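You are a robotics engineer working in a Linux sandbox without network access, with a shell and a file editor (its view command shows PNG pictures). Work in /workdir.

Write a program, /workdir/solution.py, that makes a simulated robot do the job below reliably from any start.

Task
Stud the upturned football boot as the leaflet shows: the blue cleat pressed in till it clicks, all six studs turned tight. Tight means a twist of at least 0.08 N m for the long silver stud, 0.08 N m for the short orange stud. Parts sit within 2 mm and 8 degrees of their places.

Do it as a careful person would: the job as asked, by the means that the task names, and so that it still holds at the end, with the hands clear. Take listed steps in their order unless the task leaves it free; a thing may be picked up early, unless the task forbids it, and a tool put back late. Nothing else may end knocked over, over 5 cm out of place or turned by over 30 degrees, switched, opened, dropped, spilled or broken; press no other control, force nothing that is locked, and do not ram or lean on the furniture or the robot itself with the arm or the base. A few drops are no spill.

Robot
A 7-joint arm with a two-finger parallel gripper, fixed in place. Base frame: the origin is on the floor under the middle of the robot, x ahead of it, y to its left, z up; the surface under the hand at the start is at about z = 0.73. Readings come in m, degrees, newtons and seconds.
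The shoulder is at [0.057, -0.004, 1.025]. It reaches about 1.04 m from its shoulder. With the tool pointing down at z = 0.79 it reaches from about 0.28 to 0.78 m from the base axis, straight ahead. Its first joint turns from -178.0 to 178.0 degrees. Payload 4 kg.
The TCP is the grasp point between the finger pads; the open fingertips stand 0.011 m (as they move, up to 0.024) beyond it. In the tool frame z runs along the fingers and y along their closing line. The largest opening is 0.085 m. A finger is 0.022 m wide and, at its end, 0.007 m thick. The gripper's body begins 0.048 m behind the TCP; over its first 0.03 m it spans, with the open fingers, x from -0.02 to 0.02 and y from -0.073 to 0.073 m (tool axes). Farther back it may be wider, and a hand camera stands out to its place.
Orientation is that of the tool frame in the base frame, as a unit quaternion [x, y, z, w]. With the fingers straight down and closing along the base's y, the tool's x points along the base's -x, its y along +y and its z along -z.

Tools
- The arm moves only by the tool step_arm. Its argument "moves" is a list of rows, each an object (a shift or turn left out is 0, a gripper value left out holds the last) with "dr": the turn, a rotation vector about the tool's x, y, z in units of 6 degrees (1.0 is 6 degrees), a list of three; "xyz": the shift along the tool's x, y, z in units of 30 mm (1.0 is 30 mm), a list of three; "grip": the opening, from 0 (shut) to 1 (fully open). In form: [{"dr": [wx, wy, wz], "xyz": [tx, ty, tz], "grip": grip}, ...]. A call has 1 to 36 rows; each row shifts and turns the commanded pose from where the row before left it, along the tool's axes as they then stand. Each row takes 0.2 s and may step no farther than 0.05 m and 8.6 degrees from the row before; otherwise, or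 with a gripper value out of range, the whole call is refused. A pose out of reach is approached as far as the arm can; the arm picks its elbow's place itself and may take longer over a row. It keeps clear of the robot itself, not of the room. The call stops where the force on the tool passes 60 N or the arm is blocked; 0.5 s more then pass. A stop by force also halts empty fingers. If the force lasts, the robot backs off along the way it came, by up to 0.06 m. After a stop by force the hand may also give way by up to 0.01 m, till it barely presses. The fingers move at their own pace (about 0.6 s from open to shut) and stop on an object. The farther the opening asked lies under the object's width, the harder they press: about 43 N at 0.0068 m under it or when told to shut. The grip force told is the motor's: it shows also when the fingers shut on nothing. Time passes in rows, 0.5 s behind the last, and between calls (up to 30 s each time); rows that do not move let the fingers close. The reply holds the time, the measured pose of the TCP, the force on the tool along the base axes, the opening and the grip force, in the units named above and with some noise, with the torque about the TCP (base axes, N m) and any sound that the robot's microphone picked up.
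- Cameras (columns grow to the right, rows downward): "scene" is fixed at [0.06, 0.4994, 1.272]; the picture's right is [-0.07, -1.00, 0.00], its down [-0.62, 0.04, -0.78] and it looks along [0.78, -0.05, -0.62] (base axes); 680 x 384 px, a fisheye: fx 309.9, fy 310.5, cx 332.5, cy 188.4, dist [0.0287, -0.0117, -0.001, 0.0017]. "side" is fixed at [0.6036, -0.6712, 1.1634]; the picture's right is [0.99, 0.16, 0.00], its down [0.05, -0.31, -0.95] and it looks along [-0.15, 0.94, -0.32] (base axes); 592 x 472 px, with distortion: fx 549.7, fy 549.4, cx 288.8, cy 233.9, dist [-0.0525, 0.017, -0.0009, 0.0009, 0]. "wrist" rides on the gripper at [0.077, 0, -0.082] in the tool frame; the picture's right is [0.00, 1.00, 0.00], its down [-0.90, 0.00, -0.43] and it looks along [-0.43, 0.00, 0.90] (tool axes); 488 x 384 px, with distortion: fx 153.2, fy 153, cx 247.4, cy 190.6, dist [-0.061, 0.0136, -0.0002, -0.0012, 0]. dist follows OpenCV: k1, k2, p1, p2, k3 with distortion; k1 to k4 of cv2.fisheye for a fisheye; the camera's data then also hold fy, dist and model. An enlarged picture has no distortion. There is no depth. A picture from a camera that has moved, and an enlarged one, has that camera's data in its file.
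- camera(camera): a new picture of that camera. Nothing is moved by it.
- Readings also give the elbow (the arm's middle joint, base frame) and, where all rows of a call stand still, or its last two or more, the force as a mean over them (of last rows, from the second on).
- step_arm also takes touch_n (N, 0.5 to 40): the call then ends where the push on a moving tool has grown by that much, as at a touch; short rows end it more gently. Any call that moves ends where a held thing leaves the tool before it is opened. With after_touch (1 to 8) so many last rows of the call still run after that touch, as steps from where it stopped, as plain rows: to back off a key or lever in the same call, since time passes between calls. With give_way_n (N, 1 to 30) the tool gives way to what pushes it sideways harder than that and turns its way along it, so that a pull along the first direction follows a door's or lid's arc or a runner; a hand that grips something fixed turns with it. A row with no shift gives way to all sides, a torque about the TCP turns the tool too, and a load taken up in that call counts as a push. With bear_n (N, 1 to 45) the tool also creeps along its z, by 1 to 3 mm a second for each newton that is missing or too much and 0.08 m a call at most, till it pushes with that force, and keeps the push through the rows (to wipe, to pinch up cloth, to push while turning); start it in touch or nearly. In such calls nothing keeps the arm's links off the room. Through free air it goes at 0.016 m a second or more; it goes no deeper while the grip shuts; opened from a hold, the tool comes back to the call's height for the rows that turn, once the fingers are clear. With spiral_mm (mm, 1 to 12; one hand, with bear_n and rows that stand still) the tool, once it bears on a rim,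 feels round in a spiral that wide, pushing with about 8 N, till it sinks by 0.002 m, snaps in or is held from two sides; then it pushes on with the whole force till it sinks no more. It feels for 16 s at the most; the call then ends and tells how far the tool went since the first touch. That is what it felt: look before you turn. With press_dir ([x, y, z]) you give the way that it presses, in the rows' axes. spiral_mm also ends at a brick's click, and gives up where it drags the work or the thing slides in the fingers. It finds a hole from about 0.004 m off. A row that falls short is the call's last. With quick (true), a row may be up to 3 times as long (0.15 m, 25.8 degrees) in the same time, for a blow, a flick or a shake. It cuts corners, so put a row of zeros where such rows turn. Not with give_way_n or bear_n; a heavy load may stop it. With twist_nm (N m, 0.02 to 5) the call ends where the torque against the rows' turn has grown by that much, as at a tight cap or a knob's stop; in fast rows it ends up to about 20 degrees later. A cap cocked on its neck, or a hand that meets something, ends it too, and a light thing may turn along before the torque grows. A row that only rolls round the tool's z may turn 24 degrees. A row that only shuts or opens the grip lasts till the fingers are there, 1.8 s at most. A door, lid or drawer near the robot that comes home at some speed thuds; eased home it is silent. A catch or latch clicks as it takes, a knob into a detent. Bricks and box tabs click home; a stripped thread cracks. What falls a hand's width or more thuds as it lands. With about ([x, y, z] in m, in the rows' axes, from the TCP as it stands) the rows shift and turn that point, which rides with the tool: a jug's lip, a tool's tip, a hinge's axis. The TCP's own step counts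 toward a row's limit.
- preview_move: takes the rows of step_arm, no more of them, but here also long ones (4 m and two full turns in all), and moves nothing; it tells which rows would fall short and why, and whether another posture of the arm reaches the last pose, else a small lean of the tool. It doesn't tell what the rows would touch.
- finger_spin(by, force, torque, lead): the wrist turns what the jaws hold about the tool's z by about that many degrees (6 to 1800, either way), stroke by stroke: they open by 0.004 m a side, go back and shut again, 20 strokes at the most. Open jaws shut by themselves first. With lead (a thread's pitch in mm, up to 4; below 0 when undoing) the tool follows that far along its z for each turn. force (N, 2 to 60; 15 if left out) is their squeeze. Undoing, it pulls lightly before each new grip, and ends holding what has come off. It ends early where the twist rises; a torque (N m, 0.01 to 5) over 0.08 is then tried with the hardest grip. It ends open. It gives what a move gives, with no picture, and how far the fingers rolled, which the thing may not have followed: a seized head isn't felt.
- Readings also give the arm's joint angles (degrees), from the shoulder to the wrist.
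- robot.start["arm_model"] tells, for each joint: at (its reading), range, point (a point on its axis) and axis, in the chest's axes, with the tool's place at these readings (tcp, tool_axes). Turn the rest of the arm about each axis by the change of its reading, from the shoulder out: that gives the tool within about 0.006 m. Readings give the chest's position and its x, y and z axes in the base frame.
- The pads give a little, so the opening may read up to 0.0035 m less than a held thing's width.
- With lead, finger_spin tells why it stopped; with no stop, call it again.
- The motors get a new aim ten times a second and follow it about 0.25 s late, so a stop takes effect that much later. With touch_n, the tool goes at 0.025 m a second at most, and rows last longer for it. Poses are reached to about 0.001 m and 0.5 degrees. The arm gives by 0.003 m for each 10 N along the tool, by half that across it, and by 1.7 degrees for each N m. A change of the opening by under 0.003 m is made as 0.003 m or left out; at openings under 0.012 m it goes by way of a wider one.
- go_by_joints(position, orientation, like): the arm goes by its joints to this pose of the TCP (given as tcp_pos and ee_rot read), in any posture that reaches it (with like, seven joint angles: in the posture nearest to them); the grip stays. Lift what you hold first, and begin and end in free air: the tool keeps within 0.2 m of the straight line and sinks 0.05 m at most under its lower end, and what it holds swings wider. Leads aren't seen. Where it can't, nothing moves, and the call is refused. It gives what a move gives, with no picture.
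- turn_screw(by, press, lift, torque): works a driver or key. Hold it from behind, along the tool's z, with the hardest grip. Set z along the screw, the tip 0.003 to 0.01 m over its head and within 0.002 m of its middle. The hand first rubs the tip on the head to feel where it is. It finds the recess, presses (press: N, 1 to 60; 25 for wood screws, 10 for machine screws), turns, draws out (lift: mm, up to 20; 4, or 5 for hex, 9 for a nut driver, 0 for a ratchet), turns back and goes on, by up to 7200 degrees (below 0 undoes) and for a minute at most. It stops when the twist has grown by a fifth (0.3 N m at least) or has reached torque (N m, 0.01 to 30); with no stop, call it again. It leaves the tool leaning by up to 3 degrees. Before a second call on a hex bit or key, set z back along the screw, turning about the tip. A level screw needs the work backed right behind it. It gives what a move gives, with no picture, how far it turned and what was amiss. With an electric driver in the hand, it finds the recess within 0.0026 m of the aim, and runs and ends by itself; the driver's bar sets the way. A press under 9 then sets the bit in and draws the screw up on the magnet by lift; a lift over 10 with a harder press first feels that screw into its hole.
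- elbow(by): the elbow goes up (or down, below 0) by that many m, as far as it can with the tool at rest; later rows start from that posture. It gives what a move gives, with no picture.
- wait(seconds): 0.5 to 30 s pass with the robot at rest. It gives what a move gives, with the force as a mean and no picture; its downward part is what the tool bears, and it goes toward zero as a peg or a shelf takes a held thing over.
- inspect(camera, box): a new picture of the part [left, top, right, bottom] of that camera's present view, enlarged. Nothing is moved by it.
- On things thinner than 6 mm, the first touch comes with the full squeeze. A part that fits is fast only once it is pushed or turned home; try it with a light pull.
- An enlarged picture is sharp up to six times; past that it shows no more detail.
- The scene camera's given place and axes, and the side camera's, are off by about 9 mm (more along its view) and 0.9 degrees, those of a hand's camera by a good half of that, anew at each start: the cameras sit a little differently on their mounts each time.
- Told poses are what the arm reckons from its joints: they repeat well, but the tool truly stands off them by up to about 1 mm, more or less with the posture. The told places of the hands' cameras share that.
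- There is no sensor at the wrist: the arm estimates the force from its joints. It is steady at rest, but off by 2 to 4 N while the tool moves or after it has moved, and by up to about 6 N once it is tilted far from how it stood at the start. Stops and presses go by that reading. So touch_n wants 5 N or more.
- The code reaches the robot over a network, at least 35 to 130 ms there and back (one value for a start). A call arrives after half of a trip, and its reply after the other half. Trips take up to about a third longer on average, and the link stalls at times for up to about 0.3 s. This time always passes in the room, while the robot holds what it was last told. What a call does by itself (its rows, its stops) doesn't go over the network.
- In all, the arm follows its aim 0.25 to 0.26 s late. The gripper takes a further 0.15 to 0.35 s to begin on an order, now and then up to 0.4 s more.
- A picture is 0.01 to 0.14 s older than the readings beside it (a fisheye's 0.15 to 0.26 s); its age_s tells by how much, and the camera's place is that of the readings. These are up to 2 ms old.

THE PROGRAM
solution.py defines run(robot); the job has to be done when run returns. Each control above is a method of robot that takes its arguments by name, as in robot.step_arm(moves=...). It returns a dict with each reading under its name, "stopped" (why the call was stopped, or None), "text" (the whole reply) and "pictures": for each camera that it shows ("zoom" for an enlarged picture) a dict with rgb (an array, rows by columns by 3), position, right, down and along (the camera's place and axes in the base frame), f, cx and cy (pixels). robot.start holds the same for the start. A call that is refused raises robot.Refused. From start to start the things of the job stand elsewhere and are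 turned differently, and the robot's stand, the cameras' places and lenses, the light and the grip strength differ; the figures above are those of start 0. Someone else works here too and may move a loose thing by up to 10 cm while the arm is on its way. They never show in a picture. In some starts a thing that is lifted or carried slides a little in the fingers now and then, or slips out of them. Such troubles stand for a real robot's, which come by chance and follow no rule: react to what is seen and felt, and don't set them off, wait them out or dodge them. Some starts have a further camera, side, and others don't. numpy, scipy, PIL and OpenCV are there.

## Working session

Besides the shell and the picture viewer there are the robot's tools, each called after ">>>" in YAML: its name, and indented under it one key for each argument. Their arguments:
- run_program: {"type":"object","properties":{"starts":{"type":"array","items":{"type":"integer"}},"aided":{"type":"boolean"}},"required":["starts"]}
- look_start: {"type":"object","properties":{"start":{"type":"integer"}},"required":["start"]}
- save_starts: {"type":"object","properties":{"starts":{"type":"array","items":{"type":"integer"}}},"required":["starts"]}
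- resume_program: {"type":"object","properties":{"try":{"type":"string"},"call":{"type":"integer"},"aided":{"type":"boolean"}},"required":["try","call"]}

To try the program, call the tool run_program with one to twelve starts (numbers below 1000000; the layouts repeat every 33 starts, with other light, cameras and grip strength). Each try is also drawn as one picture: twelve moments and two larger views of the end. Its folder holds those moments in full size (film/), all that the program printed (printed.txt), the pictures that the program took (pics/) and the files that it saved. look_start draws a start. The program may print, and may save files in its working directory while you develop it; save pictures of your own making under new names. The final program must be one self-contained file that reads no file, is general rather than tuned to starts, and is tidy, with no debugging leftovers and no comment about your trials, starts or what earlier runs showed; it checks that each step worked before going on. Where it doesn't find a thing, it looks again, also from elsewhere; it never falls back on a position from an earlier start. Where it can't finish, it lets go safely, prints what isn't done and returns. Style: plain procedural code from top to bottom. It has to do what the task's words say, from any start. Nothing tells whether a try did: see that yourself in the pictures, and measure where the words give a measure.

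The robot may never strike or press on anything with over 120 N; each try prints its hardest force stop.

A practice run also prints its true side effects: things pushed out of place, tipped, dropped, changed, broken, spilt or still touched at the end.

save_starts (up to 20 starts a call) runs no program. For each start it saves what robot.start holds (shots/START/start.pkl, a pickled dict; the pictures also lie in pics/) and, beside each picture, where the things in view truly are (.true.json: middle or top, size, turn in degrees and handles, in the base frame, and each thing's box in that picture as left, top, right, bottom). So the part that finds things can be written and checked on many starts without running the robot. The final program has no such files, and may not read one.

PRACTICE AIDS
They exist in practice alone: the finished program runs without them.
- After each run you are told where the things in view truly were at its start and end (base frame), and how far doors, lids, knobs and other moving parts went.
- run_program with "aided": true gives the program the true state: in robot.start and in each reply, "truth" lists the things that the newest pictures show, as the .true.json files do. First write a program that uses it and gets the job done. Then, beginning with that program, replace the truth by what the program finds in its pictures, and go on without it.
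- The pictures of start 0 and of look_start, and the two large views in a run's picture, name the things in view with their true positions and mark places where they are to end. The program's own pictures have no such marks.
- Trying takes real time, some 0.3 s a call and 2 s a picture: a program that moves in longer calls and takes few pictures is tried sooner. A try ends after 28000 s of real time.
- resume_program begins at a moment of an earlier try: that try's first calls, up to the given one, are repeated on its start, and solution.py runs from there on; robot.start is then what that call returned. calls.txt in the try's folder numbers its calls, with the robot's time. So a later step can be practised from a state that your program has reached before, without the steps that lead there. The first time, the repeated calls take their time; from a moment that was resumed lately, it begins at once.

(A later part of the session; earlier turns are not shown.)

View /workdir/v/side0.png

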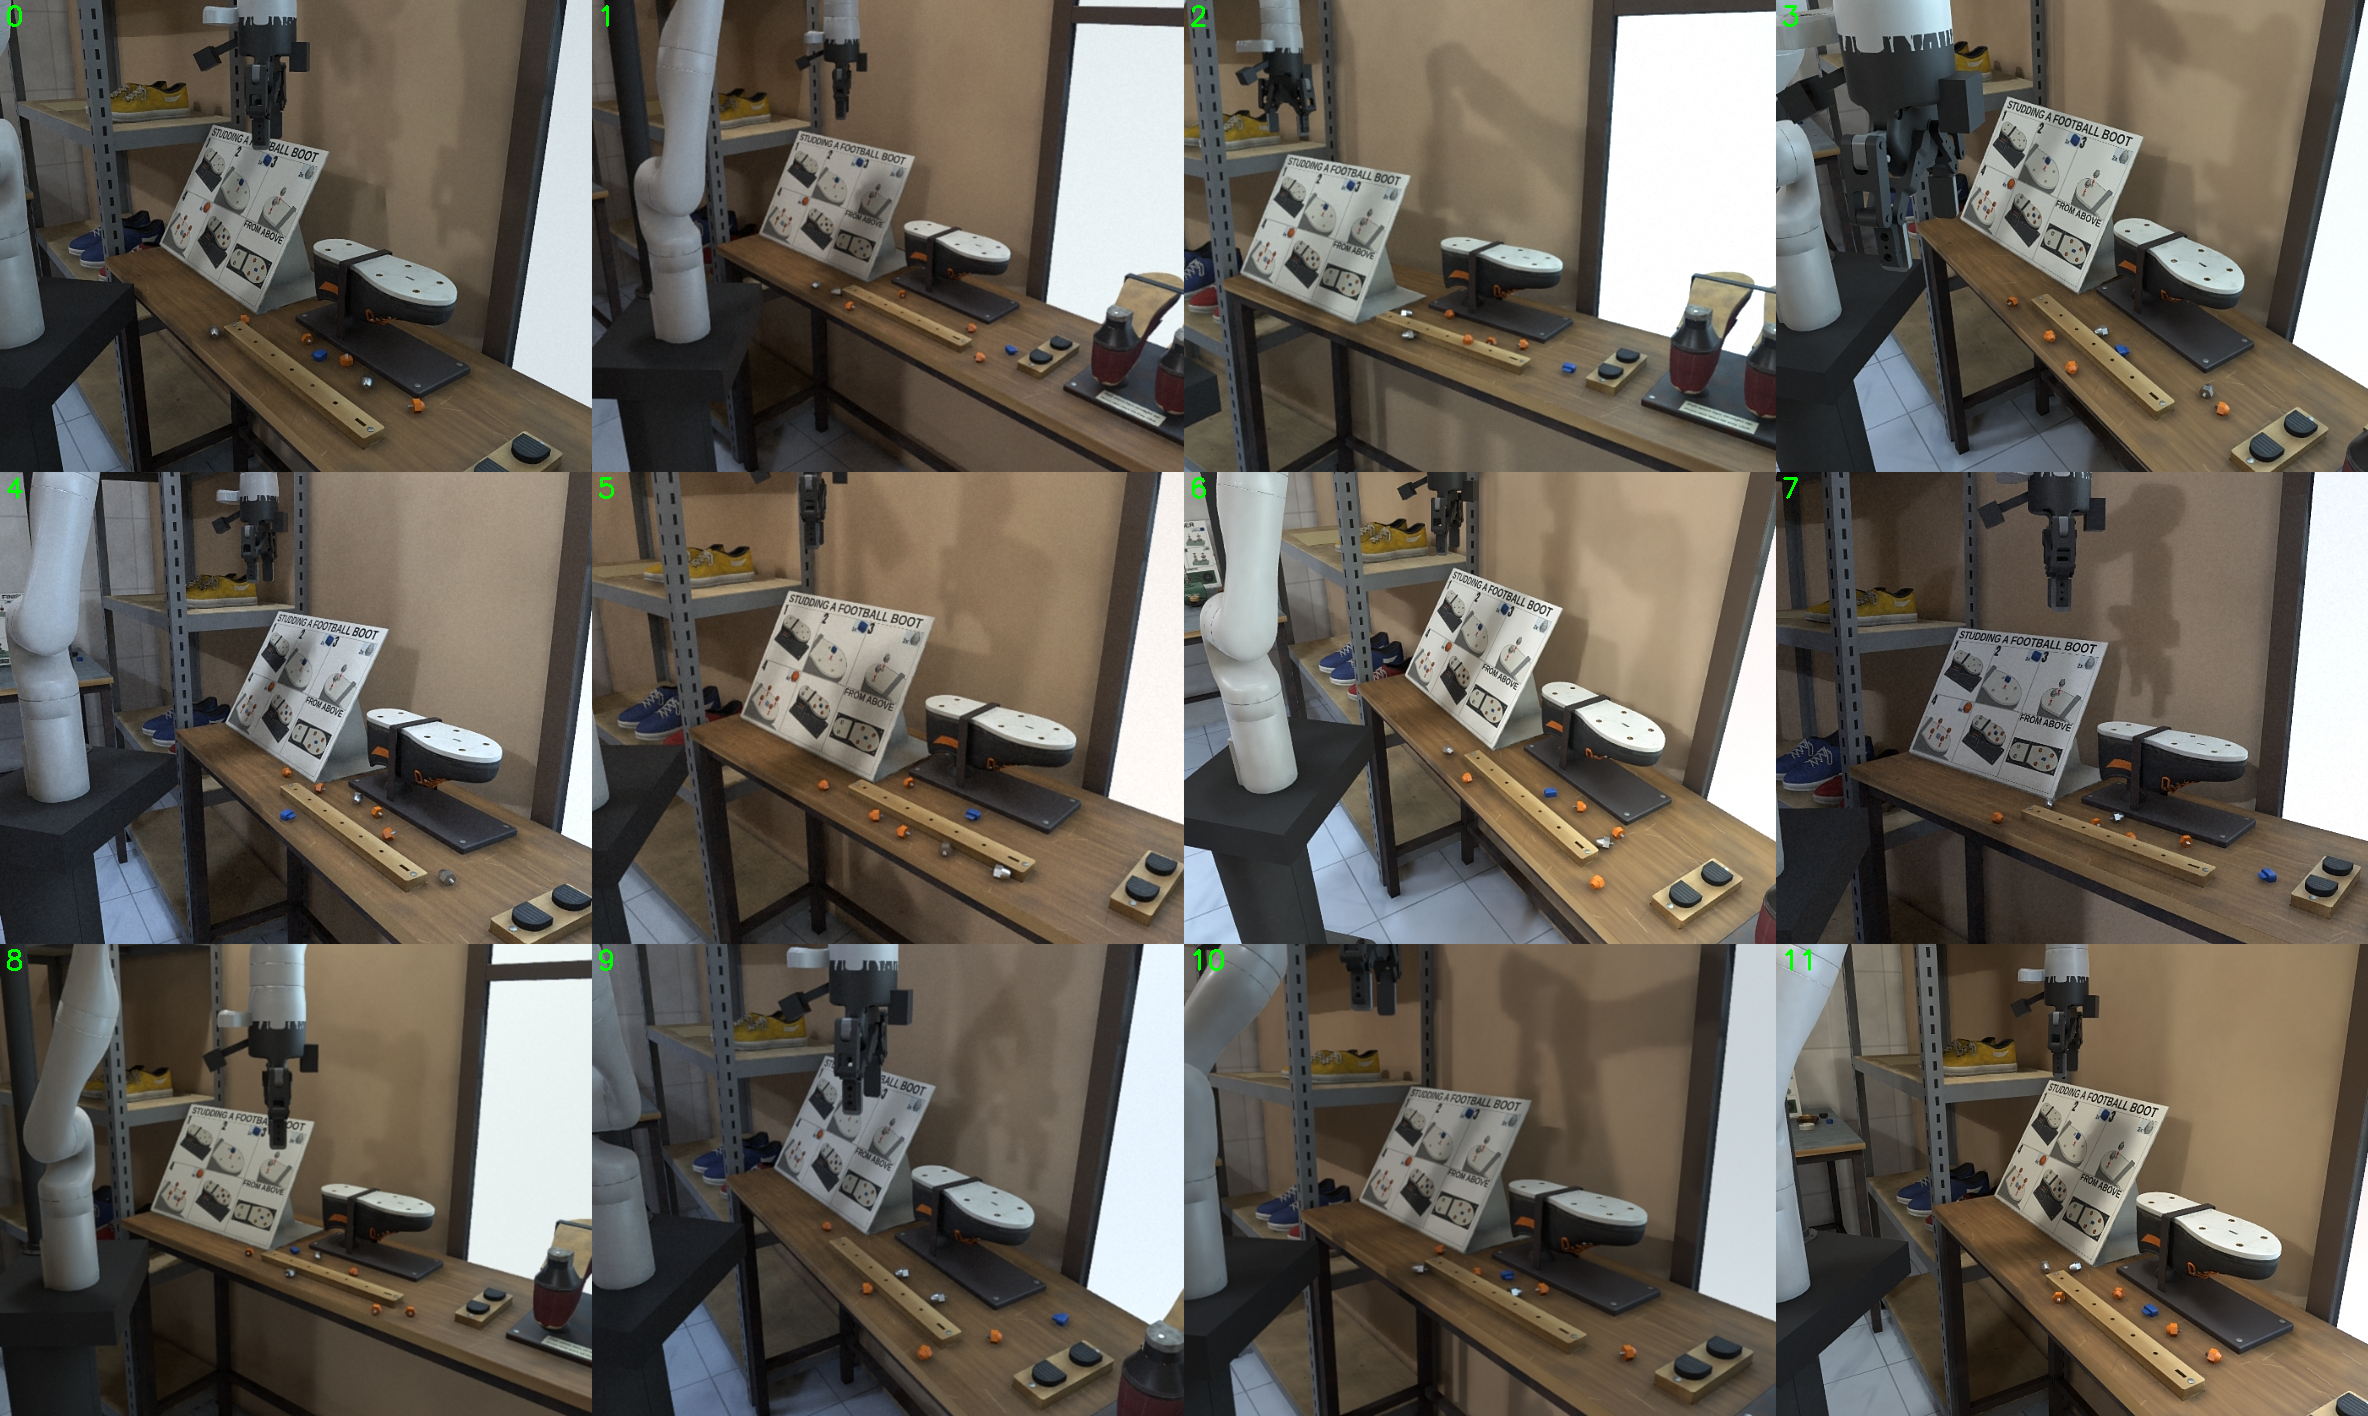

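View /workdir/v/wrist0.png

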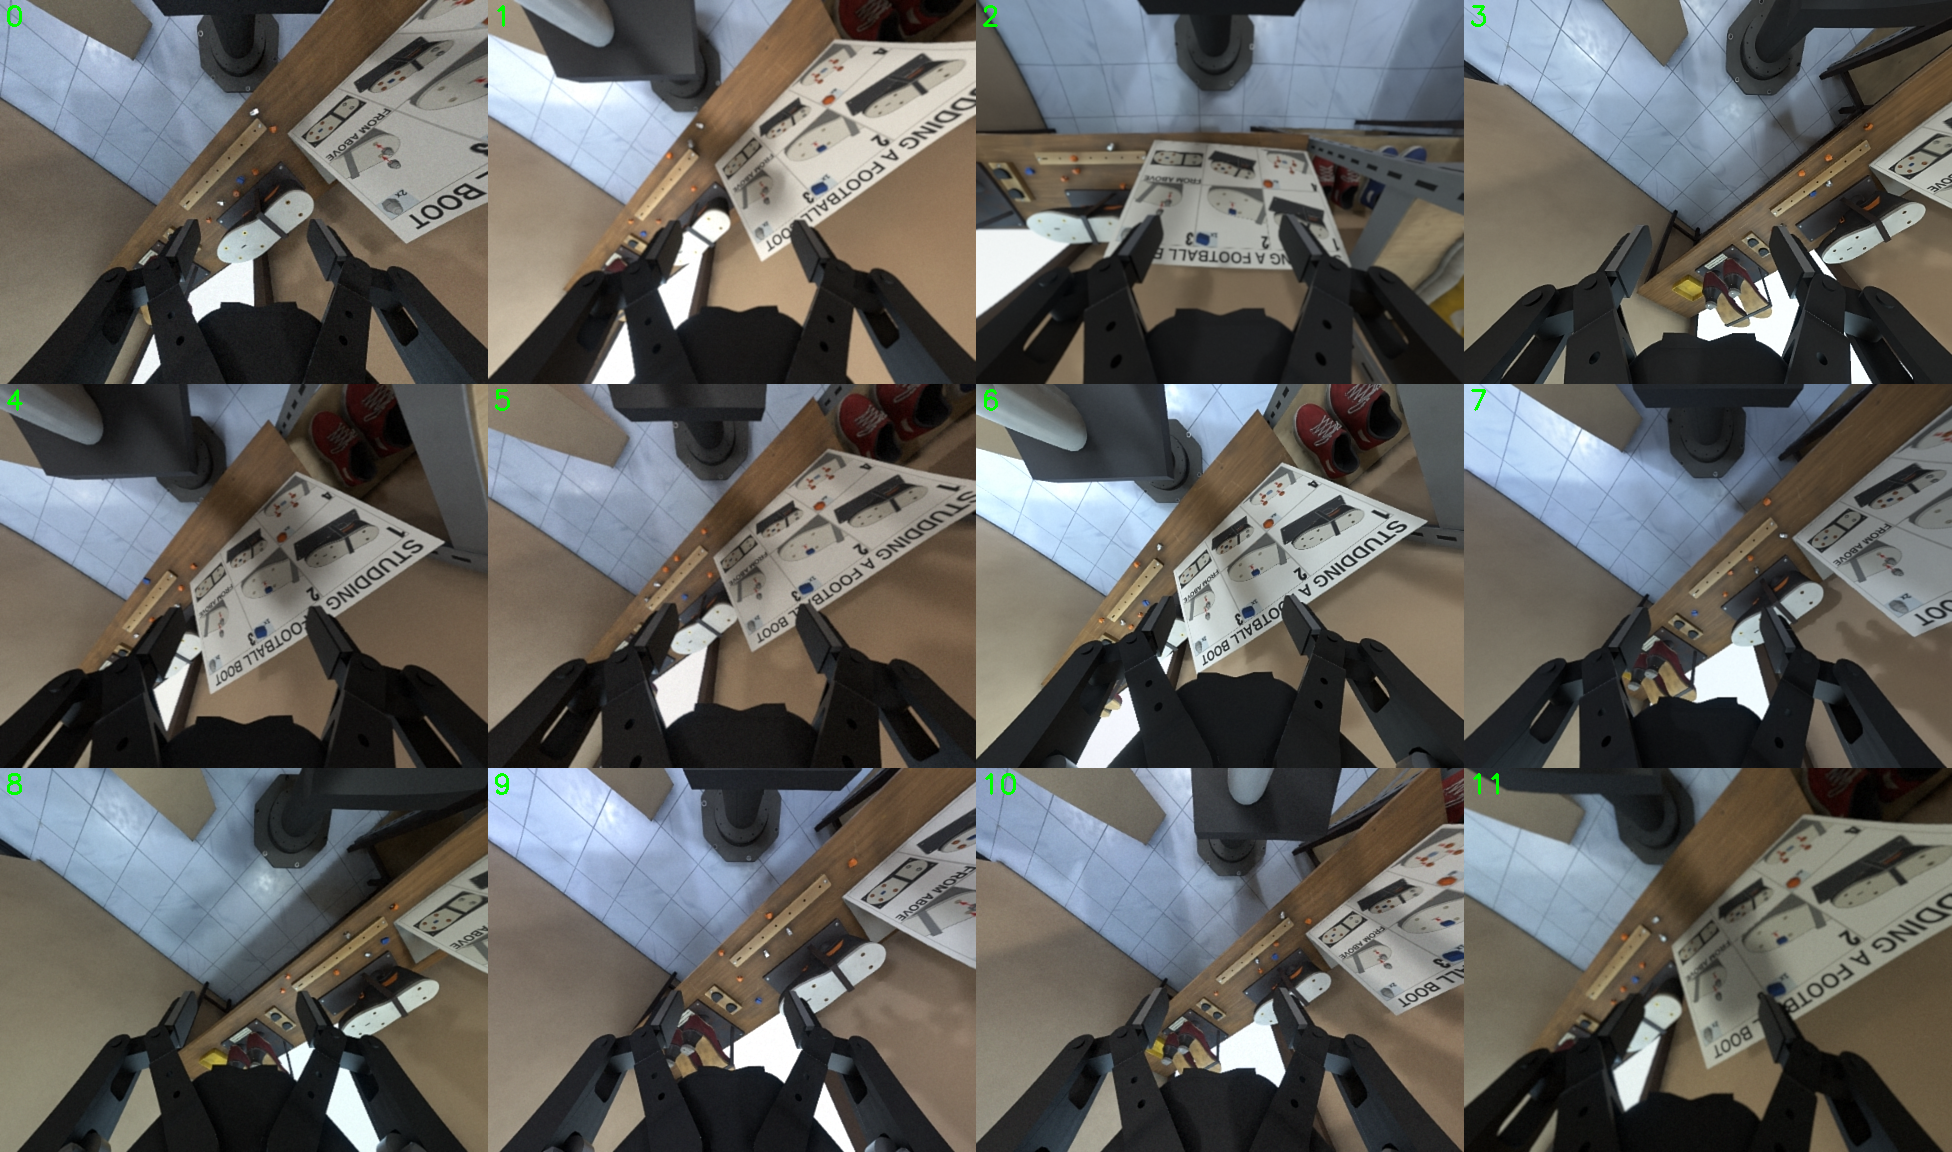

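```bash
cd /workdir; cat > /tmp/sum2.py <<'E'
import json,glob,pickle,numpy as np
for s in range(33):
    d=pickle.load(open(f'shots/{s}/start.pkl','rb'))
    T={}
    for f in glob.glob(f'shots/{s}/pics/*.true.json'):
        for t in json.load(open(f))['things']:
            T[(t['name'],tuple(t.get('centre',t.get('top',[]))))]=t
    P=[t for t in T.values() if 'stud' in t['name'] or 'cleat' in t['name']]
    c=np.array([t['centre'] for t in P])
    r=np.hypot(c[:,0],c[:,1])
    L=[(t['centre'][:2],t['yaw']) for t in T.values() if 'leaflet' in t['name']]
    print(s,d['tcp_pos'],len(P),'mean',c.mean(0).round(2)[:2],'r %.2f-%.2f'%(r.min(),r.max()),[(t['name'].split()[1],t['tilt'],t['centre'][2]) for t in P if t['tilt']!=90 or t['centre'][2]>0.739],L, d['pictures']['scene']['position'].round(2), d['pictures']['wrist']['f'])
E
python3 /tmp/sum2.py
```

```text
0 [0.4559, 0.06, 1.0498] 7 mean [0.52 0.03] r 0.37-0.67 [('orange', 180, 0.74)] [([0.334, 0.368], -45.0)] [0.06 0.5  1.27] 153.2
1 [0.3392, 0.3108, 1.1047] 7 mean [0.47 0.09] r 0.36-0.67 [] [([0.309, 0.465], -44.0)] [0.06 0.65 1.28] 153.2
2 [0.4578, 0.046, 1.0845] 7 mean [ 0.52 -0.35] r 0.53-0.76 [('silver', 92, 0.738), ('orange', 0, 0.75)] [([0.553, 0.067], -94.0)] [ 0.41 -0.64  1.28] 153.2
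3 [0.4458, -0.3094, 1.0886] 7 mean [0.56 0.  ] r 0.39-0.73 [] [] [0.05 0.64 1.27] 153.2
4 [0.3042, 0.3446, 1.0843] 7 mean [0.54 0.07] r 0.44-0.69 [('orange', 122, 0.739)] [([0.38, 0.384], -45.0)] [ 0.4  -0.64  1.27] 153.2
5 [0.4346, 0.15, 1.1264] 7 mean [ 0.59 -0.05] r 0.45-0.71 [] [([0.449, 0.296], -46.0)] [ 0.22 -0.64  1.28] 153.2
6 [0.2973, 0.3567, 1.0928] 7 mean [0.54 0.03] r 0.38-0.66 [] [([0.347, 0.414], -46.0)] [ 0.4  -0.49  1.28] 153.2
7 [0.4596, 0.0237, 1.084] 7 mean [0.55 0.12] r 0.41-0.73 [] [] [ 0.41 -0.64  1.44] 153.2
8 [0.4332, -0.2629, 1.0685] 7 mean [0.53 0.02] r 0.41-0.68 [] [] [ 0.23 -0.65  1.27] 153.2
9 [0.459, -0.0284, 1.0589] 7 mean [0.53 0.07] r 0.40-0.73 [] [] [0.23 0.49 1.28] 153.2
10 [0.372, -0.0576, 1.138] 7 mean [0.5 0.1] r 0.40-0.68 [] [] [ 0.23 -0.49  1.28] 153.2
11 [0.4365, 0.3221, 1.0566] 7 mean [0.57 0.11] r 0.48-0.71 [] [([0.431, 0.437], -45.0)] [ 0.22 -0.64  1.27] 153.2
12 [0.3692, 0.0726, 1.1329] 7 mean [0.57 0.08] r 0.46-0.74 [] [] [ 0.23 -0.64  1.28] 153.2
13 [0.4585, 0.0366, 1.0584] 7 mean [0.55 0.16] r 0.48-0.70 [] [] [ 0.41 -0.49  1.44] 153.2
14 [0.2454, 0.3891, 1.0478] 7 mean [0.63 0.11] r 0.55-0.73 [] [([0.471, 0.509], -49.0)] [ 0.39 -0.64  1.43] 153.2
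15 [0.423, 0.1054, 1.0734] 7 mean [0.52 0.04] r 0.38-0.66 [] [([0.298, 0.386], -48.0)] [ 0.23 -0.64  1.28] 153.2
16 [-0.0507, 0.3728, 1.075] 7 mean [0.3  0.42] r 0.44-0.65 [('silver', 104, 0.738)] [([-0.116, 0.517], -2.0)] [0.22 0.49 1.43] 153.2
17 [0.3692, -0.2598, 1.1509] 7 mean [0.56 0.03] r 0.41-0.69 [] [] [0.22 0.49 1.28] 153.2
18 [0.4435, -0.0167, 1.1354] 7 mean [0.65 0.1 ] r 0.49-0.79 [] [] [ 0.4  -0.5   1.43] 153.2
19 [0.4339, 0.0251, 1.0655] 7 mean [0.47 0.39] r 0.52-0.72 [] [] [0.05 0.64 1.27] 153.2
20 [0.4539, -0.0737, 1.1131] 7 mean [ 0.55 -0.01] r 0.39-0.71 [('silver', 104, 0.738)] [] [ 0.23 -0.65  1.27] 153.2
21 [0.3407, -0.3084, 1.1002] 7 mean [0.66 0.  ] r 0.55-0.78 [] [] [0.22 0.49 1.28] 153.2
22 [0.43, -0.3325, 1.0786] 7 mean [0.55 0.  ] r 0.44-0.72 [] [] [0.06 0.65 1.27] 153.2
23 [0.3604, 0.2859, 1.0561] 7 mean [ 0.51 -0.  ] r 0.36-0.65 [] [([0.297, 0.383], -46.0)] [ 0.23 -0.49  1.28] 153.2
24 [0.4517, -0.0883, 1.123] 7 mean [0.59 0.07] r 0.47-0.71 [('orange', 0, 0.75)] [] [ 0.41 -0.5   1.27] 153.2
25 [0.4575, 0.0505, 1.1004] 7 mean [0.57 0.14] r 0.48-0.72 [] [] [ 0.22 -0.5   1.27] 153.2
26 [0.4663, 0.2562, 1.0227] 7 mean [0.52 0.04] r 0.41-0.65 [] [([0.387, 0.384], -50.0)] [0.05 0.49 1.27] 153.2
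27 [0.4224, -0.2041, 1.0972] 7 mean [ 0.33 -0.52] r 0.57-0.68 [] [] [ 0.06 -0.51  1.43] 153.2
28 [0.5098, 0.0517, 1.0559] 7 mean [ 0.41 -0.33] r 0.42-0.62 [] [([0.559, 0.01], -90.0)] [ 0.23 -0.49  1.28] 153.2
29 [0.3301, 0.1815, 1.1311] 7 mean [0.57 0.13] r 0.49-0.70 [('orange', 123, 0.739)] [] [0.23 0.5  1.27] 153.2
30 [0.3371, 0.1668, 1.1479] 7 mean [0.53 0.08] r 0.40-0.65 [] [([0.336, 0.437], -45.0)] [ 0.23 -0.64  1.29] 153.2
31 [0.4061, 0.1116, 1.0649] 7 mean [0.52 0.13] r 0.40-0.65 [] [([0.369, 0.481], -43.0)] [0.22 0.49 1.43] 153.2
32 [0.1202, -0.3565, 1.1116] 7 mean [ 0.34 -0.55] r 0.59-0.72 [] [] [ 0.4  -0.65  1.43] 153.2
```

```bash
cd /workdir; cat > solution.py <<'E'
import numpy as np, cv2, pickle
def run(robot):
    print(robot.start.keys())
    print(robot.start.get('truth'))
    print([m for m in dir(robot) if not m.startswith('_')])
    for box in ([150,115,340,320],[290,220,480,400],[290,320,440,450]):
        r=robot.inspect(camera='side',box=box)
        print(r['text'])
        print({k:(v if k!='rgb' else v.shape) for k,v in r['pictures']['zoom'].items()})
    for box in ([285,0,488,240],[200,160,280,240],[190,150,300,200]):
        r=robot.inspect(camera='wrist',box=box)
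        print(r['text'])
        print({k:(v if k!='rgb' else v.shape) for k,v in r['pictures']['zoom'].items()})
    r=robot.inspect(camera='scene',box=[266,137,479,384])
E
```

```text
(no output)
```

>>> run_program:
  starts: [0]
  aided: true

```text
start 0: the program ran to its end; ended at 1 s after 7 calls; force stops 0; side effects: none; picture: runs/003_start0/film.png
truly, at the start (base frame, m): blue centre cleat middle [0.533, 0.033, 0.736], turned 62.0 degrees; long silver stud middle [0.364, 0.071, 0.738], turned -160.0 degrees; long silver stud middle [0.605, -0.027, 0.738], turned -90.0 degrees; short orange stud middle [0.4, 0.115, 0.738], turned 12.0 degrees; short orange stud middle [0.668, -0.071, 0.738], turned 13.0 degrees; short orange stud middle [0.575, 0.019, 0.74], turned -156.0 degrees; short orange stud middle [0.512, 0.072, 0.738], turned 119.0 degrees; boot leaflet middle [0.334, 0.368, 0.863], turned -45.0 degrees
truly, at the end (base frame, m): blue centre cleat middle [0.533, 0.033, 0.736], turned 62.0 degrees; long silver stud middle [0.364, 0.071, 0.738], turned -160.0 degrees; long silver stud middle [0.605, -0.027, 0.738], turned -90.0 degrees; short orange stud middle [0.4, 0.115, 0.738], turned 12.0 degrees; short orange stud middle [0.668, -0.071, 0.738], turned 13.0 degrees; short orange stud middle [0.575, 0.019, 0.74], turned -156.0 degrees; short orange stud middle [0.512, 0.072, 0.738], turned 119.0 degrees; boot leaflet middle [0.334, 0.368, 0.863], turned -45.0 degrees
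'tilt': 90, 'foot_top_z': [0.73, 0.746]}, {'name': 'short orange stud', 'centre': [0.668, -0.071, 0.738], 'size': [0.016, 0.018, 0.02], 'yaw': 13.0, 'tilt': 90, 'foot_top_z': [0.73, 0.746]}, {'name': 'short orange stud', 'centre': [0.575, 0.019, 0.74], 'size': [0.016, 0.018, 0.02], 'yaw': -156.0, 'tilt': 180, 'foot_top_z': [0.73, 0.75]}, {'name': 'short orange stud', 'centre': [0.512, 0.072, 0.738], 'size': [0.016, 0.018, 0.02], 'yaw': 119.0, 'tilt': 90, 'foot_top_z': [0.73, 0.746]}, {'name': 'boot leaflet', 'centre': [0.334, 0.368, 0.863], 'size': [0.42, 0.193, 0.265], 'yaw': -45.0, 'tilt': 0, 'foot_top_z': [0.73, 0.995]}]
['Refused', 'start']
2.31 times; it has an f, cx and cy of its own
{'position': array([ 0.6036, -0.6712,  1.1634]), 'right': array([0.9866, 0.1633, 0.    ]), 'down': array([ 0.0515, -0.3111, -0.949 ]), 'along': array([-0.1549,  0.9363, -0.3153]), 'f': 1269.4, 'cx': 397.9, 'cy': 276.0, 'age_s': 0.068, 'rgb': (476, 592, 3)}
2.62 times; it has an f, cx and cy of its own
{'position': array([ 0.6036, -0.6712,  1.1634]), 'right': array([0.9866, 0.1633, 0.    ]), 'down': array([ 0.0515, -0.3111, -0.949 ]), 'along': array([-0.1549,  0.9363, -0.3153]), 'f': 1438.4, 'cx': 41.6, 'cy': 36.3, 'age_s': 0.104, 'rgb': (476, 592, 3)}
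3.59 times; it has an f, cx and cy of its own
{'position': array([ 0.6036, -0.6712,  1.1634]), 'right': array([0.9866, 0.1633, 0.    ]), 'down': array([ 0.0515, -0.3111, -0.949 ]), 'along': array([-0.1549,  0.9363, -0.3153]), 'f': 1973.9, 'cx': 19.5, 'cy': -309.9, 'age_s': 0.121, 'rgb': (476, 592, 3)}
1.50 times; it has an f, cx and cy of its own
{'position': array([0.3792, 0.0607, 1.1309]), 'right': array([ 1.2e-03,  1.0e+00, -9.0e-04]), 'down': array([ 9.020e-01, -7.000e-04,  4.318e-01]), 'along': array([ 0.4318, -0.0014, -0.902 ]), 'f': 229.2, 'cx': 92.0, 'cy': 305.9, 'age_s': 0.033, 'rgb': (385, 488, 3)}
4.76 times; it has an f, cx and cy of its own
{'position': array([0.3792, 0.0607, 1.1309]), 'right': array([ 1.3e-03,  1.0e+00, -9.0e-04]), 'down': array([ 9.020e-01, -8.000e-04,  4.319e-01]), 'along': array([ 0.4319, -0.0014, -0.902 ]), 'f': 729.0, 'cx': 279.5, 'cy': 146.9, 'age_s': 0.04, 'rgb': (385, 488, 3)}
4.38 times; it has an f, cx and cy of its own
{'position': array([0.3792, 0.0608, 1.131 ]), 'right': array([ 1.3e-03,  1.0e+00, -9.0e-04]), 'down': array([ 9.020e-01, -8.000e-04,  4.319e-01]), 'along': array([ 0.4319, -0.0014, -0.902 ]), 'f': 671.5, 'cx': 254.4, 'cy': 262.0, 'age_s': 0.043, 'rgb': (385, 488, 3)}
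```

```bash
cd /workdir; ls -R runs/003_start0; cat runs/003_start0/calls.txt; cat > mont.py <<'E'
import sys,cv2,numpy as np,glob,os
def mont(files,out,cols=3,scale=1.0,label=True):
    ims=[cv2.imread(f) if isinstance(f,str) else f for f in files]
    h=max(i.shape[0] for i in ims); w=max(i.shape[1] for i in ims)
    rows=(len(ims)+cols-1)//cols
    M=np.zeros((rows*h,cols*w,3),np.uint8)
    for k,i in enumerate(ims):
        M[k//cols*h:k//cols*h+i.shape[0],k%cols*w:k%cols*w+i.shape[1]]=i
        if label and isinstance(files[k],str): cv2.putText(M,os.path.basename(files[k])[:-4],(k%cols*w+4,k//cols*h+18),0,0.6,(0,255,0),2)
    if scale!=1: M=cv2.resize(M,None,fx=scale,fy=scale,interpolation=cv2.INTER_AREA if scale<1 else cv2.INTER_CUBIC)
    cv2.imwrite(out,M)
if __name__=='__main__':
    mont(sys.argv[4:],sys.argv[1],int(sys.argv[2]),float(sys.argv[3]))
E
python3 mont.py v/a.png 3 1 runs/003_start0/pics/*zoom*.png
```

```text
runs/003_start0:
calls.txt
film
film.png
pics
printed.txt
solution.py

runs/003_start0/film:
00_0s.png
01_0s.png
02_0s.png
03_0s.png
04_0s.png
05_0s.png
06_1s.png
07_1s.png
08_1s.png
09_1s.png
10_1s.png
11_1s.png

runs/003_start0/pics:
000_scene.json
000_scene.png
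000_side.json
000_side.png
000_wrist.json
000_wrist.png
001_zoom.json
001_zoom.png
002_zoom.json
002_zoom.png
003_zoom.json
003_zoom.png
004_zoom.json
004_zoom.png
005_zoom.json
005_zoom.png
006_zoom.json
006_zoom.png
007_zoom.json
007_zoom.png
1 0.1 s inspect
2 0.3 s inspect
3 0.4 s inspect
4 0.6 s inspect
5 0.7 s inspect
6 0.9 s inspect
7 1.1 s inspect
```

View /workdir/v/a.png

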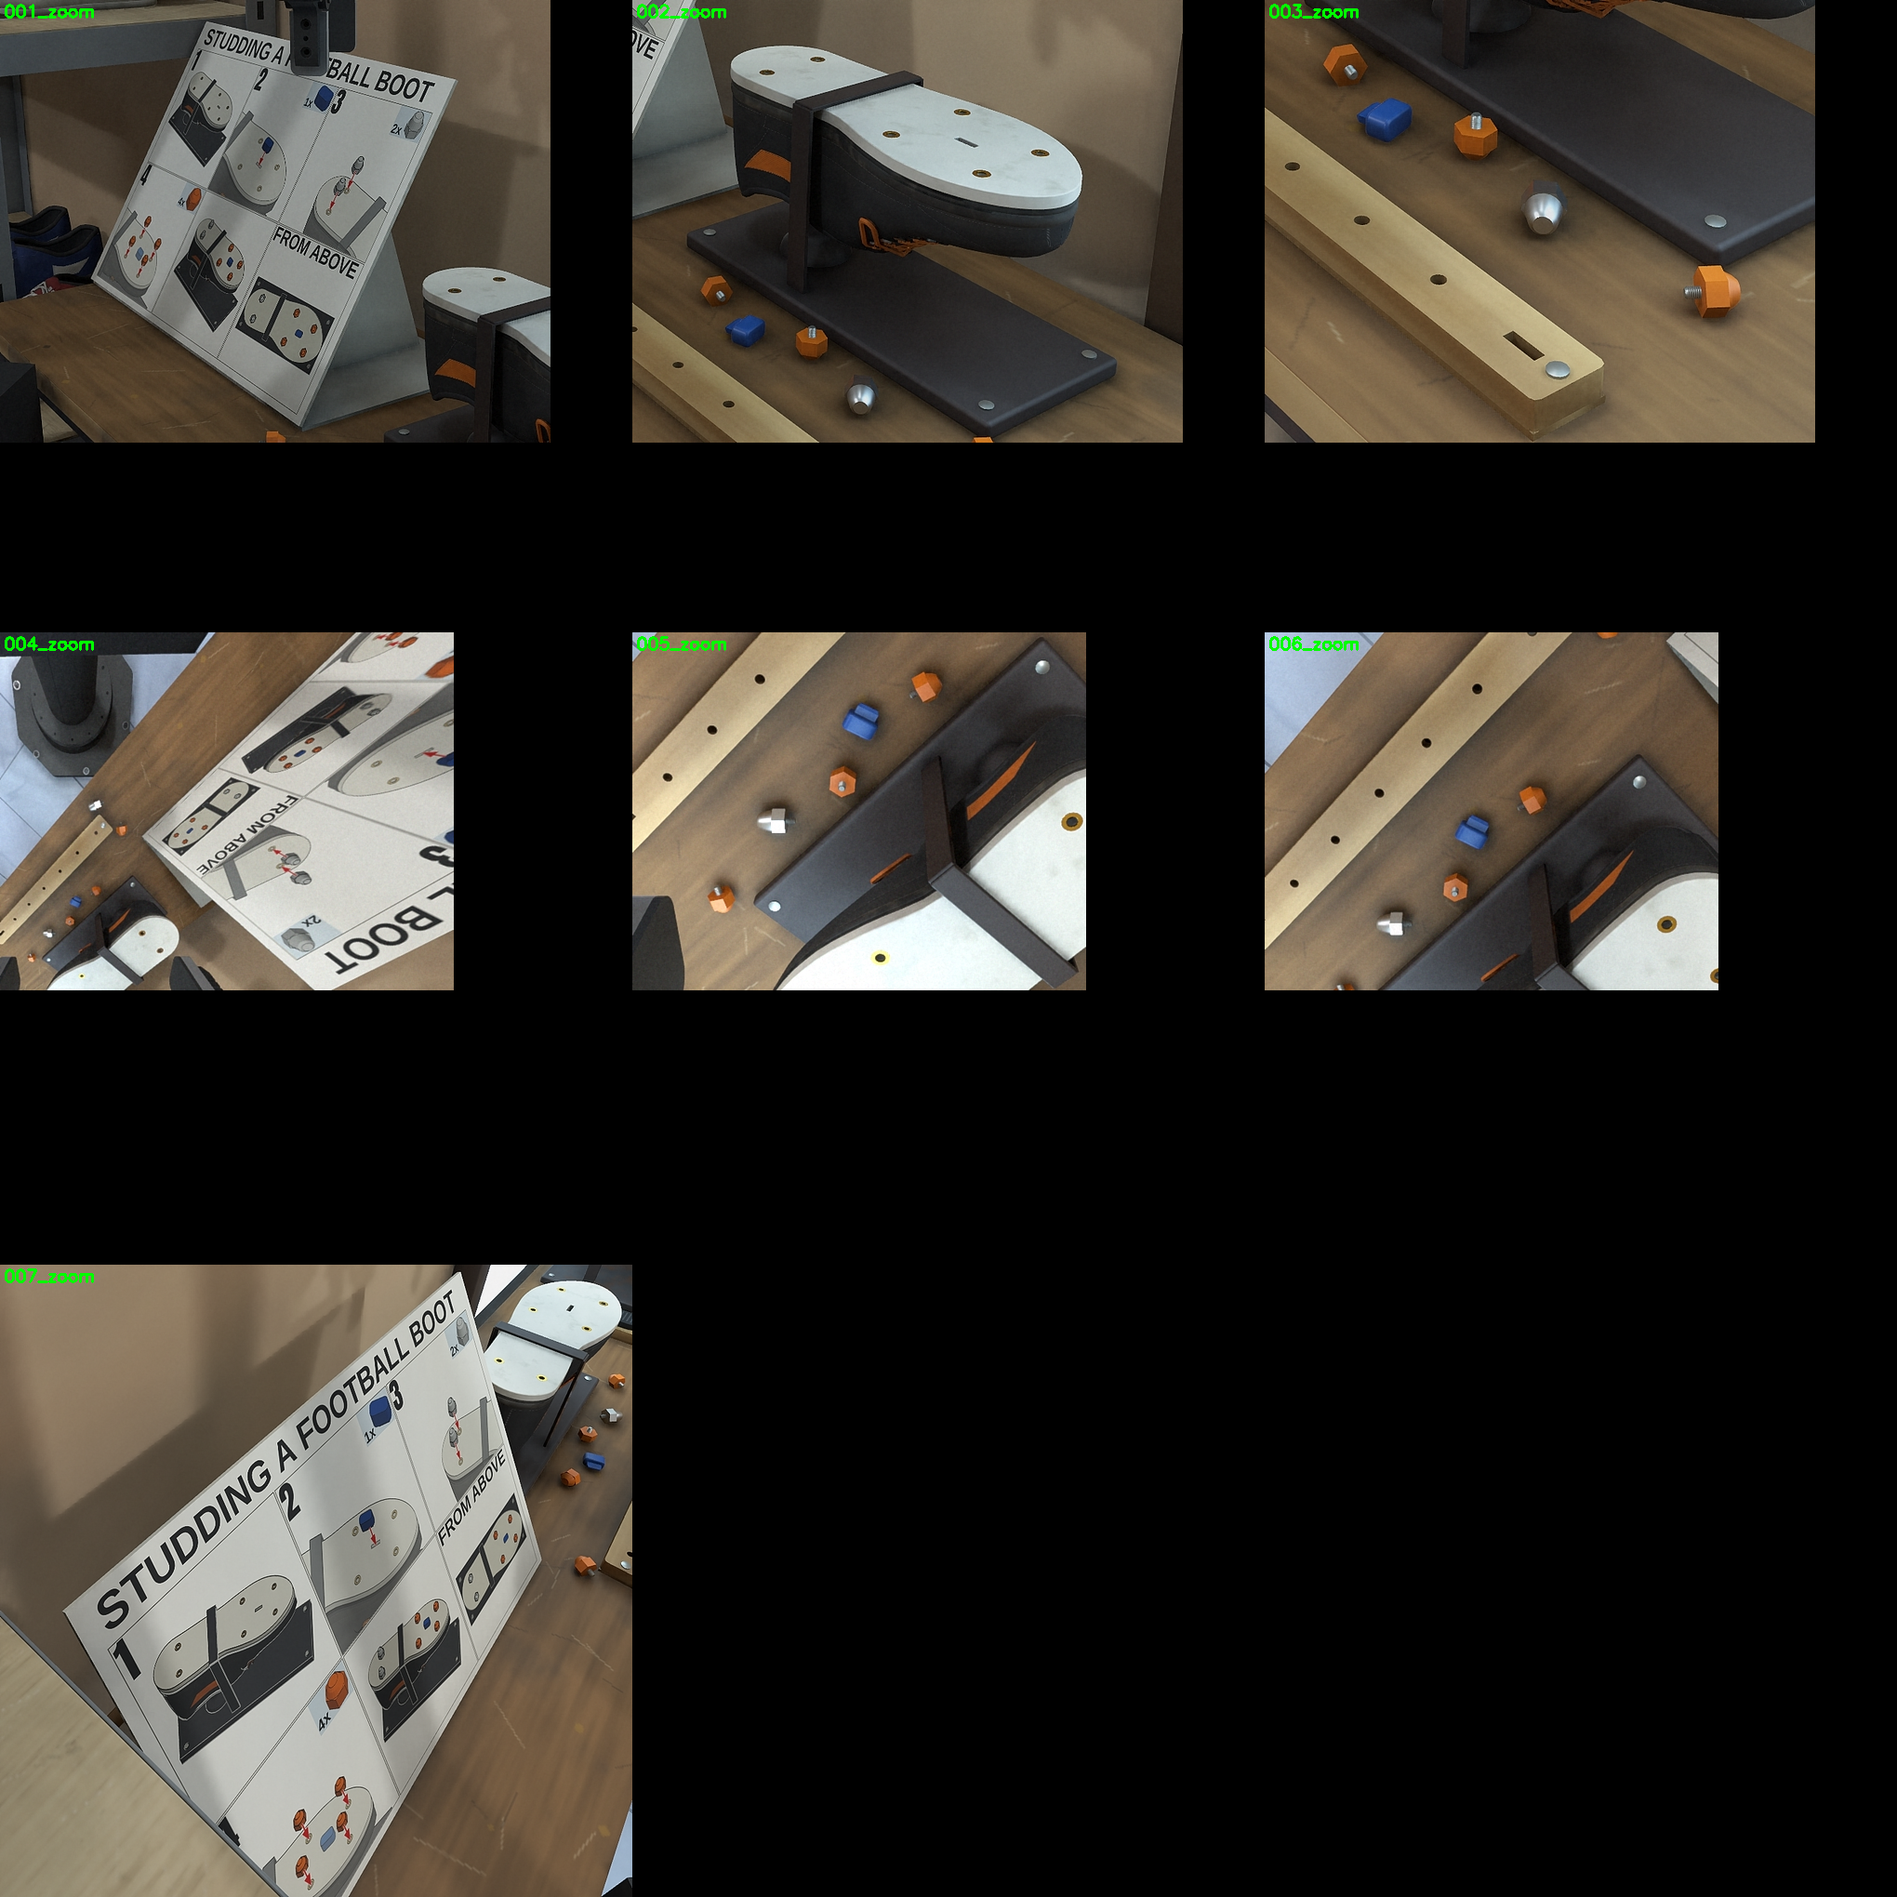

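```bash
cd /workdir; mkdir -p dev; cat > dev/lib0.py <<'E'
import numpy as np, cv2, pickle, time
from scipy.spatial.transform import Rotation as Rot
LOG=[]
class S: pass
def upd(r):
    if 'tcp_pos' in r:
        S.r=r; S.p=np.array(r['tcp_pos']); S.R=Rot.from_quat(r['ee_rot']).as_matrix()
    return r
def init(robot):
    S.robot=robot; upd(robot.start); S.t0=time.time()
    w=robot.start.get('pictures',{}).get('wrist') or robot.camera(camera='wrist')['pictures']['wrist']
    S.K=w
    S.cR=S.R.T@np.array([w['right'],w['down'],w['along']]).T; S.cp=S.R.T@(w['position']-S.p)
def down(yaw,tilt=0):
    "tool x points to azimuth yaw; tilt leans the tool's tip toward +x (camera on top)"
    return Rot.from_euler('z',yaw,degrees=True).as_matrix()@np.diag([1.,-1,-1])@Rot.from_euler('y',tilt,degrees=True).as_matrix()
def rows(p,R,grip=None,step=0.04,rstep=8):
    rv=Rot.from_matrix(S.R.T@R).as_rotvec(); d=np.array(p)-S.p
    n=int(max(1,np.ceil(np.linalg.norm(d)/step),np.ceil(np.degrees(np.linalg.norm(rv))/rstep)))
    out=[]
    for i in range(n):
        Ri=S.R@Rot.from_rotvec(rv*i/n).as_matrix()
        m={'xyz':(Ri.T@d/n/0.03).tolist(),'dr':(np.degrees(rv)/n/6).tolist()}
        if grip is not None: m['grip']=grip
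        out.append(m)
    return out
def move(p,R=None,grip=None,step=0.04,**k):
    R=S.R if R is None else R
    t=time.time()
    r=upd(S.robot.step_arm(moves=rows(p,R,grip,step),**k))
    print('move err mm',((S.p-p)*1000).round(1),'deg',np.degrees(Rot.from_matrix(S.R.T@R).as_rotvec()).round(2),'F',r['wrist_force'],'w',r['width'],r['finger_force'],r['stopped'],list(r.get('pictures',{})),r['joint angles'],'t',r['time_s'],'real %.1f'%(time.time()-t))
    return r
def zoom(X,mag=6,tag='',cam='wrist'):
    w=S.K
    if cam=='wrist':
        Rc=S.R@S.cR; pc=S.p+S.R@S.cp
    else:
        w=S.robot.start['pictures'][cam] if not hasattr(S,cam) else getattr(S,cam); Rc=np.array([w['right'],w['down'],w['along']]).T; pc=w['position']
    x=Rc.T@(np.array(X)-pc)
    K=np.array([[w['f'],0,w['cx']],[0,w['fy'],w['cy']],[0,0,1]])
    if w['model']=='fisheye': u=cv2.fisheye.projectPoints(x.reshape(1,1,3),np.zeros(3),np.zeros(3),K,np.array(w['dist']))[0].ravel()
    else: u=cv2.projectPoints(x.reshape(1,3),np.zeros(3),np.zeros(3),K,np.array(w['dist']))[0].ravel()
    H,W=w['rgb'].shape[:2]; a,b=W/mag/2,H/mag/2
    u=np.clip(u,[a,b],[W-a,H-b])
    t=time.time()
    r=S.robot.inspect(camera=cam,box=[float(v) for v in (u[0]-a,u[1]-b,u[0]+a,u[1]+b)])
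    z=r['pictures']['zoom']; z.update(p=S.p,R=S.R,tag=tag,cam=cam,truth=r.get('truth')); LOG.append(z)
    print('zoom',tag,r['text'][:12],list(r.keys()),'real %.1f'%(time.time()-t))
    return z
def snap(tag='',cam='wrist'):
    r=S.robot.camera(camera=cam); z=r['pictures'][cam]; z.update(p=S.p,R=S.R,tag=tag,cam=cam,truth=r.get('truth')); LOG.append(z); return z
def save(): pickle.dump(LOG,open('log.pkl','wb'))
E
cat > dev/t1.py <<'E'
def aim(X,yaw,tilt,d):
    R=down(yaw,tilt); c=np.array(X)-d*(R@S.cR[:,2]); return c-R@S.cp,R
def run(robot):
    init(robot)
    print(S.cp,S.cR)
    zoom(S.p+[0,0,.09],2,'grip','side')
    r=move([0.48,0.0,1.0],down(225)); print(r['text'])
    snap('over')
    B=[0.60,0.12,0.86]
    for yaw,tilt in ((225,0),(225,-15),(285,0),(315,0),(315,25)):
        move(*aim(B,yaw,tilt,0.29)); zoom(B,3,'boot')
    K=[0.49,-0.02,0.74]
    for yaw,tilt in ((315,25),(45,25),(45,60),(90,25)):
        move(*aim(K,yaw,tilt,0.33)); zoom(K,2.6,'rack')
        if yaw==90: zoom(S.p+[0,0,.09],2,'grip','side')
    for X,t in (([0.533,0.033,0.736],'cleat'),([0.605,-0.027,0.738],'silver'),([0.668,-0.071,0.738],'orange'),([0.575,0.019,0.74],'orange up')):
        move(*aim(X,45,25,0.17)); zoom(X,6,t)
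    move(S.p+[-0.05,-0.05,0.1],down(0),grip=0.016/0.085); upd(robot.wait(seconds=1)); print(S.r['text'])
    zoom(S.p+S.R[:,2]*.015,6,'fingers'); zoom(S.p+[0,0,.07],2.5,'grip','side'); snap('full')
    save()
E
cat dev/lib0.py dev/t1.py > solution.py
```

```text
(no output)
```

>>> run_program:
  starts: [0]
  aided: true

```text
start 0: the program ran to its end; ended at 28 s after 35 calls; force stops 0; side effects: none; picture: runs/004_start0/film.png
truly, at the start (base frame, m): blue centre cleat middle [0.533, 0.033, 0.736], turned 62.0 degrees; long silver stud middle [0.364, 0.071, 0.738], turned -160.0 degrees; long silver stud middle [0.605, -0.027, 0.738], turned -90.0 degrees; short orange stud middle [0.4, 0.115, 0.738], turned 12.0 degrees; short orange stud middle [0.668, -0.071, 0.738], turned 13.0 degrees; short orange stud middle [0.575, 0.019, 0.74], turned -156.0 degrees; short orange stud middle [0.512, 0.072, 0.738], turned 119.0 degrees; boot leaflet middle [0.334, 0.368, 0.863], turned -45.0 degrees
truly, at the end (base frame, m): blue centre cleat middle [0.533, 0.033, 0.736], turned 62.0 degrees; long silver stud middle [0.364, 0.071, 0.738], turned -160.0 degrees; long silver stud middle [0.605, -0.027, 0.738], turned -90.0 degrees; short orange stud middle [0.4, 0.115, 0.738], turned 12.0 degrees; short orange stud middle [0.668, -0.071, 0.738], turned 13.0 degrees; short orange stud middle [0.575, 0.019, 0.74], turned -156.0 degrees; short orange stud middle [0.512, 0.072, 0.738], turned 119.0 degrees; black heel tip middle [0.736, -0.197, 0.745], turned 45.0 degrees; black heel tip middle [0.783, -0.151, 0.745], turned 45.0 degrees; worn heel tip middle [0.828, -0.273, 0.87], turned 45.0 degrees
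e [] [-28.8, 76.6, -128.6, 86.8, 80.5, 117.3, 175.5] t 11.5 real 0.5
zoom rack 2.38 times;  ['stopped', 'text', '2.38 times; it has an f, cx and cy of its own', 'truth', 'pictures'] real 0.3
move err mm [-0.1  0.8 -0.8] deg [-0.14 -0.15 -0.11] F [-1.2, 2.3, 3.5] w 0.0851 0.0 None [] [-63.3, 61.7, -91.9, 90.6, 39.3, 79.9, 63.5] t 16.3 real 2.4
zoom rack 2.51 times;  ['stopped', 'text', '2.51 times; it has an f, cx and cy of its own', 'truth', 'pictures'] real 0.5
zoom grip 1.98 times;  ['stopped', 'text', '1.98 times; it has an f, cx and cy of its own', 'truth', 'pictures'] real 0.5
move err mm [1.1 0.5 0.6] deg [ 0.02 -0.37 -0.06] F [-2.0, 1.6, 0.0] w 0.0851 0.1 None [] [-48.7, 49.2, -53.0, 120.5, 61.5, 18.2, -0.4] t 18.7 real 1.1
zoom cleat 5.96 times;  ['stopped', 'text', '5.96 times; it has an f, cx and cy of its own', 'truth', 'pictures'] real 0.6
move err mm [-0.1 -1.1 -0.7] deg [-0.31 -0.14 -0.14] F [-3.0, 1.9, 1.3] w 0.0851 0.2 None [] [-54.2, 60.1, -61.4, 103.2, 53.7, 34.6, 17.9] t 20.1 real 0.6
zoom silver 5.96 times;  ['stopped', 'text', '5.96 times; it has an f, cx and cy of its own', 'truth', 'pictures'] real 0.4
move err mm [0.3 1.  0.1] deg [-0.07  0.36  0.13] F [-1.8, 1.6, 1.1] w 0.0851 0.1 None [] [-52.2, 66.4, -64.0, 87.5, 51.1, 44.8, 27.7] t 21.5 real 0.6
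zoom orange 5.95 times;  ['stopped', 'text', '5.95 times; it has an f, cx and cy of its own', 'truth', 'pictures'] real 0.3
move err mm [-0.3 -0.2 -0.4] deg [0.58 0.   0.17] F [-1.2, 0.2, 2.1] w 0.0851 0.1 None [] [-49.5, 53.8, -57.1, 112.3, 58.1, 26.1, 6.0] t 23.3 real 0.8
zoom orange up 5.96 times;  ['stopped', 'text', '5.96 times; it has an f, cx and cy of its own', 'truth', 'pictures'] real 0.4
move err mm [0.8 0.3 0.7] deg [-0.11 -0.11  0.11] F [-0.6, 3.3, -0.4] w 0.0156 0.1 None [] [-39.8, 37.3, -51.6, 98.0, 32.8, 61.0, -22.5] t 25.4 real 1.0
time_s: 27.1
tcp_pos: [0.5011, -0.054, 0.903]
ee_rot: [1.0, 0.001, -0.002, -0.003]
wrist_force: [-0.8, 2.6, 0.0]
mean force: [-0.9, 2.53, 0.0]
wrist_torque: [-0.38, -0.2, -0.05]
width: 0.0156
finger_force: 0.0
joint angles: [-39.8, 37.5, -51.6, 97.8, 32.7, 61.2, -22.4]
elbow: [0.2491, -0.168, 1.3609]
chest position: [0.0, 0.0002, 1.0249]
chest axes: [[1.0, 0.0, 0.0], [0.0, 1.0, 0.0], [0.0, 0.0, 1.0]]
zoom fingers 5.91 times;  ['stopped', 'text', '5.91 times; it has an f, cx and cy of its own', 'truth', 'pictures'] real 0.5
zoom grip 2.49 times;  ['stopped', 'text', '2.49 times; it has an f, cx and cy of its own', 'truth', 'pictures'] real 0.4
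```

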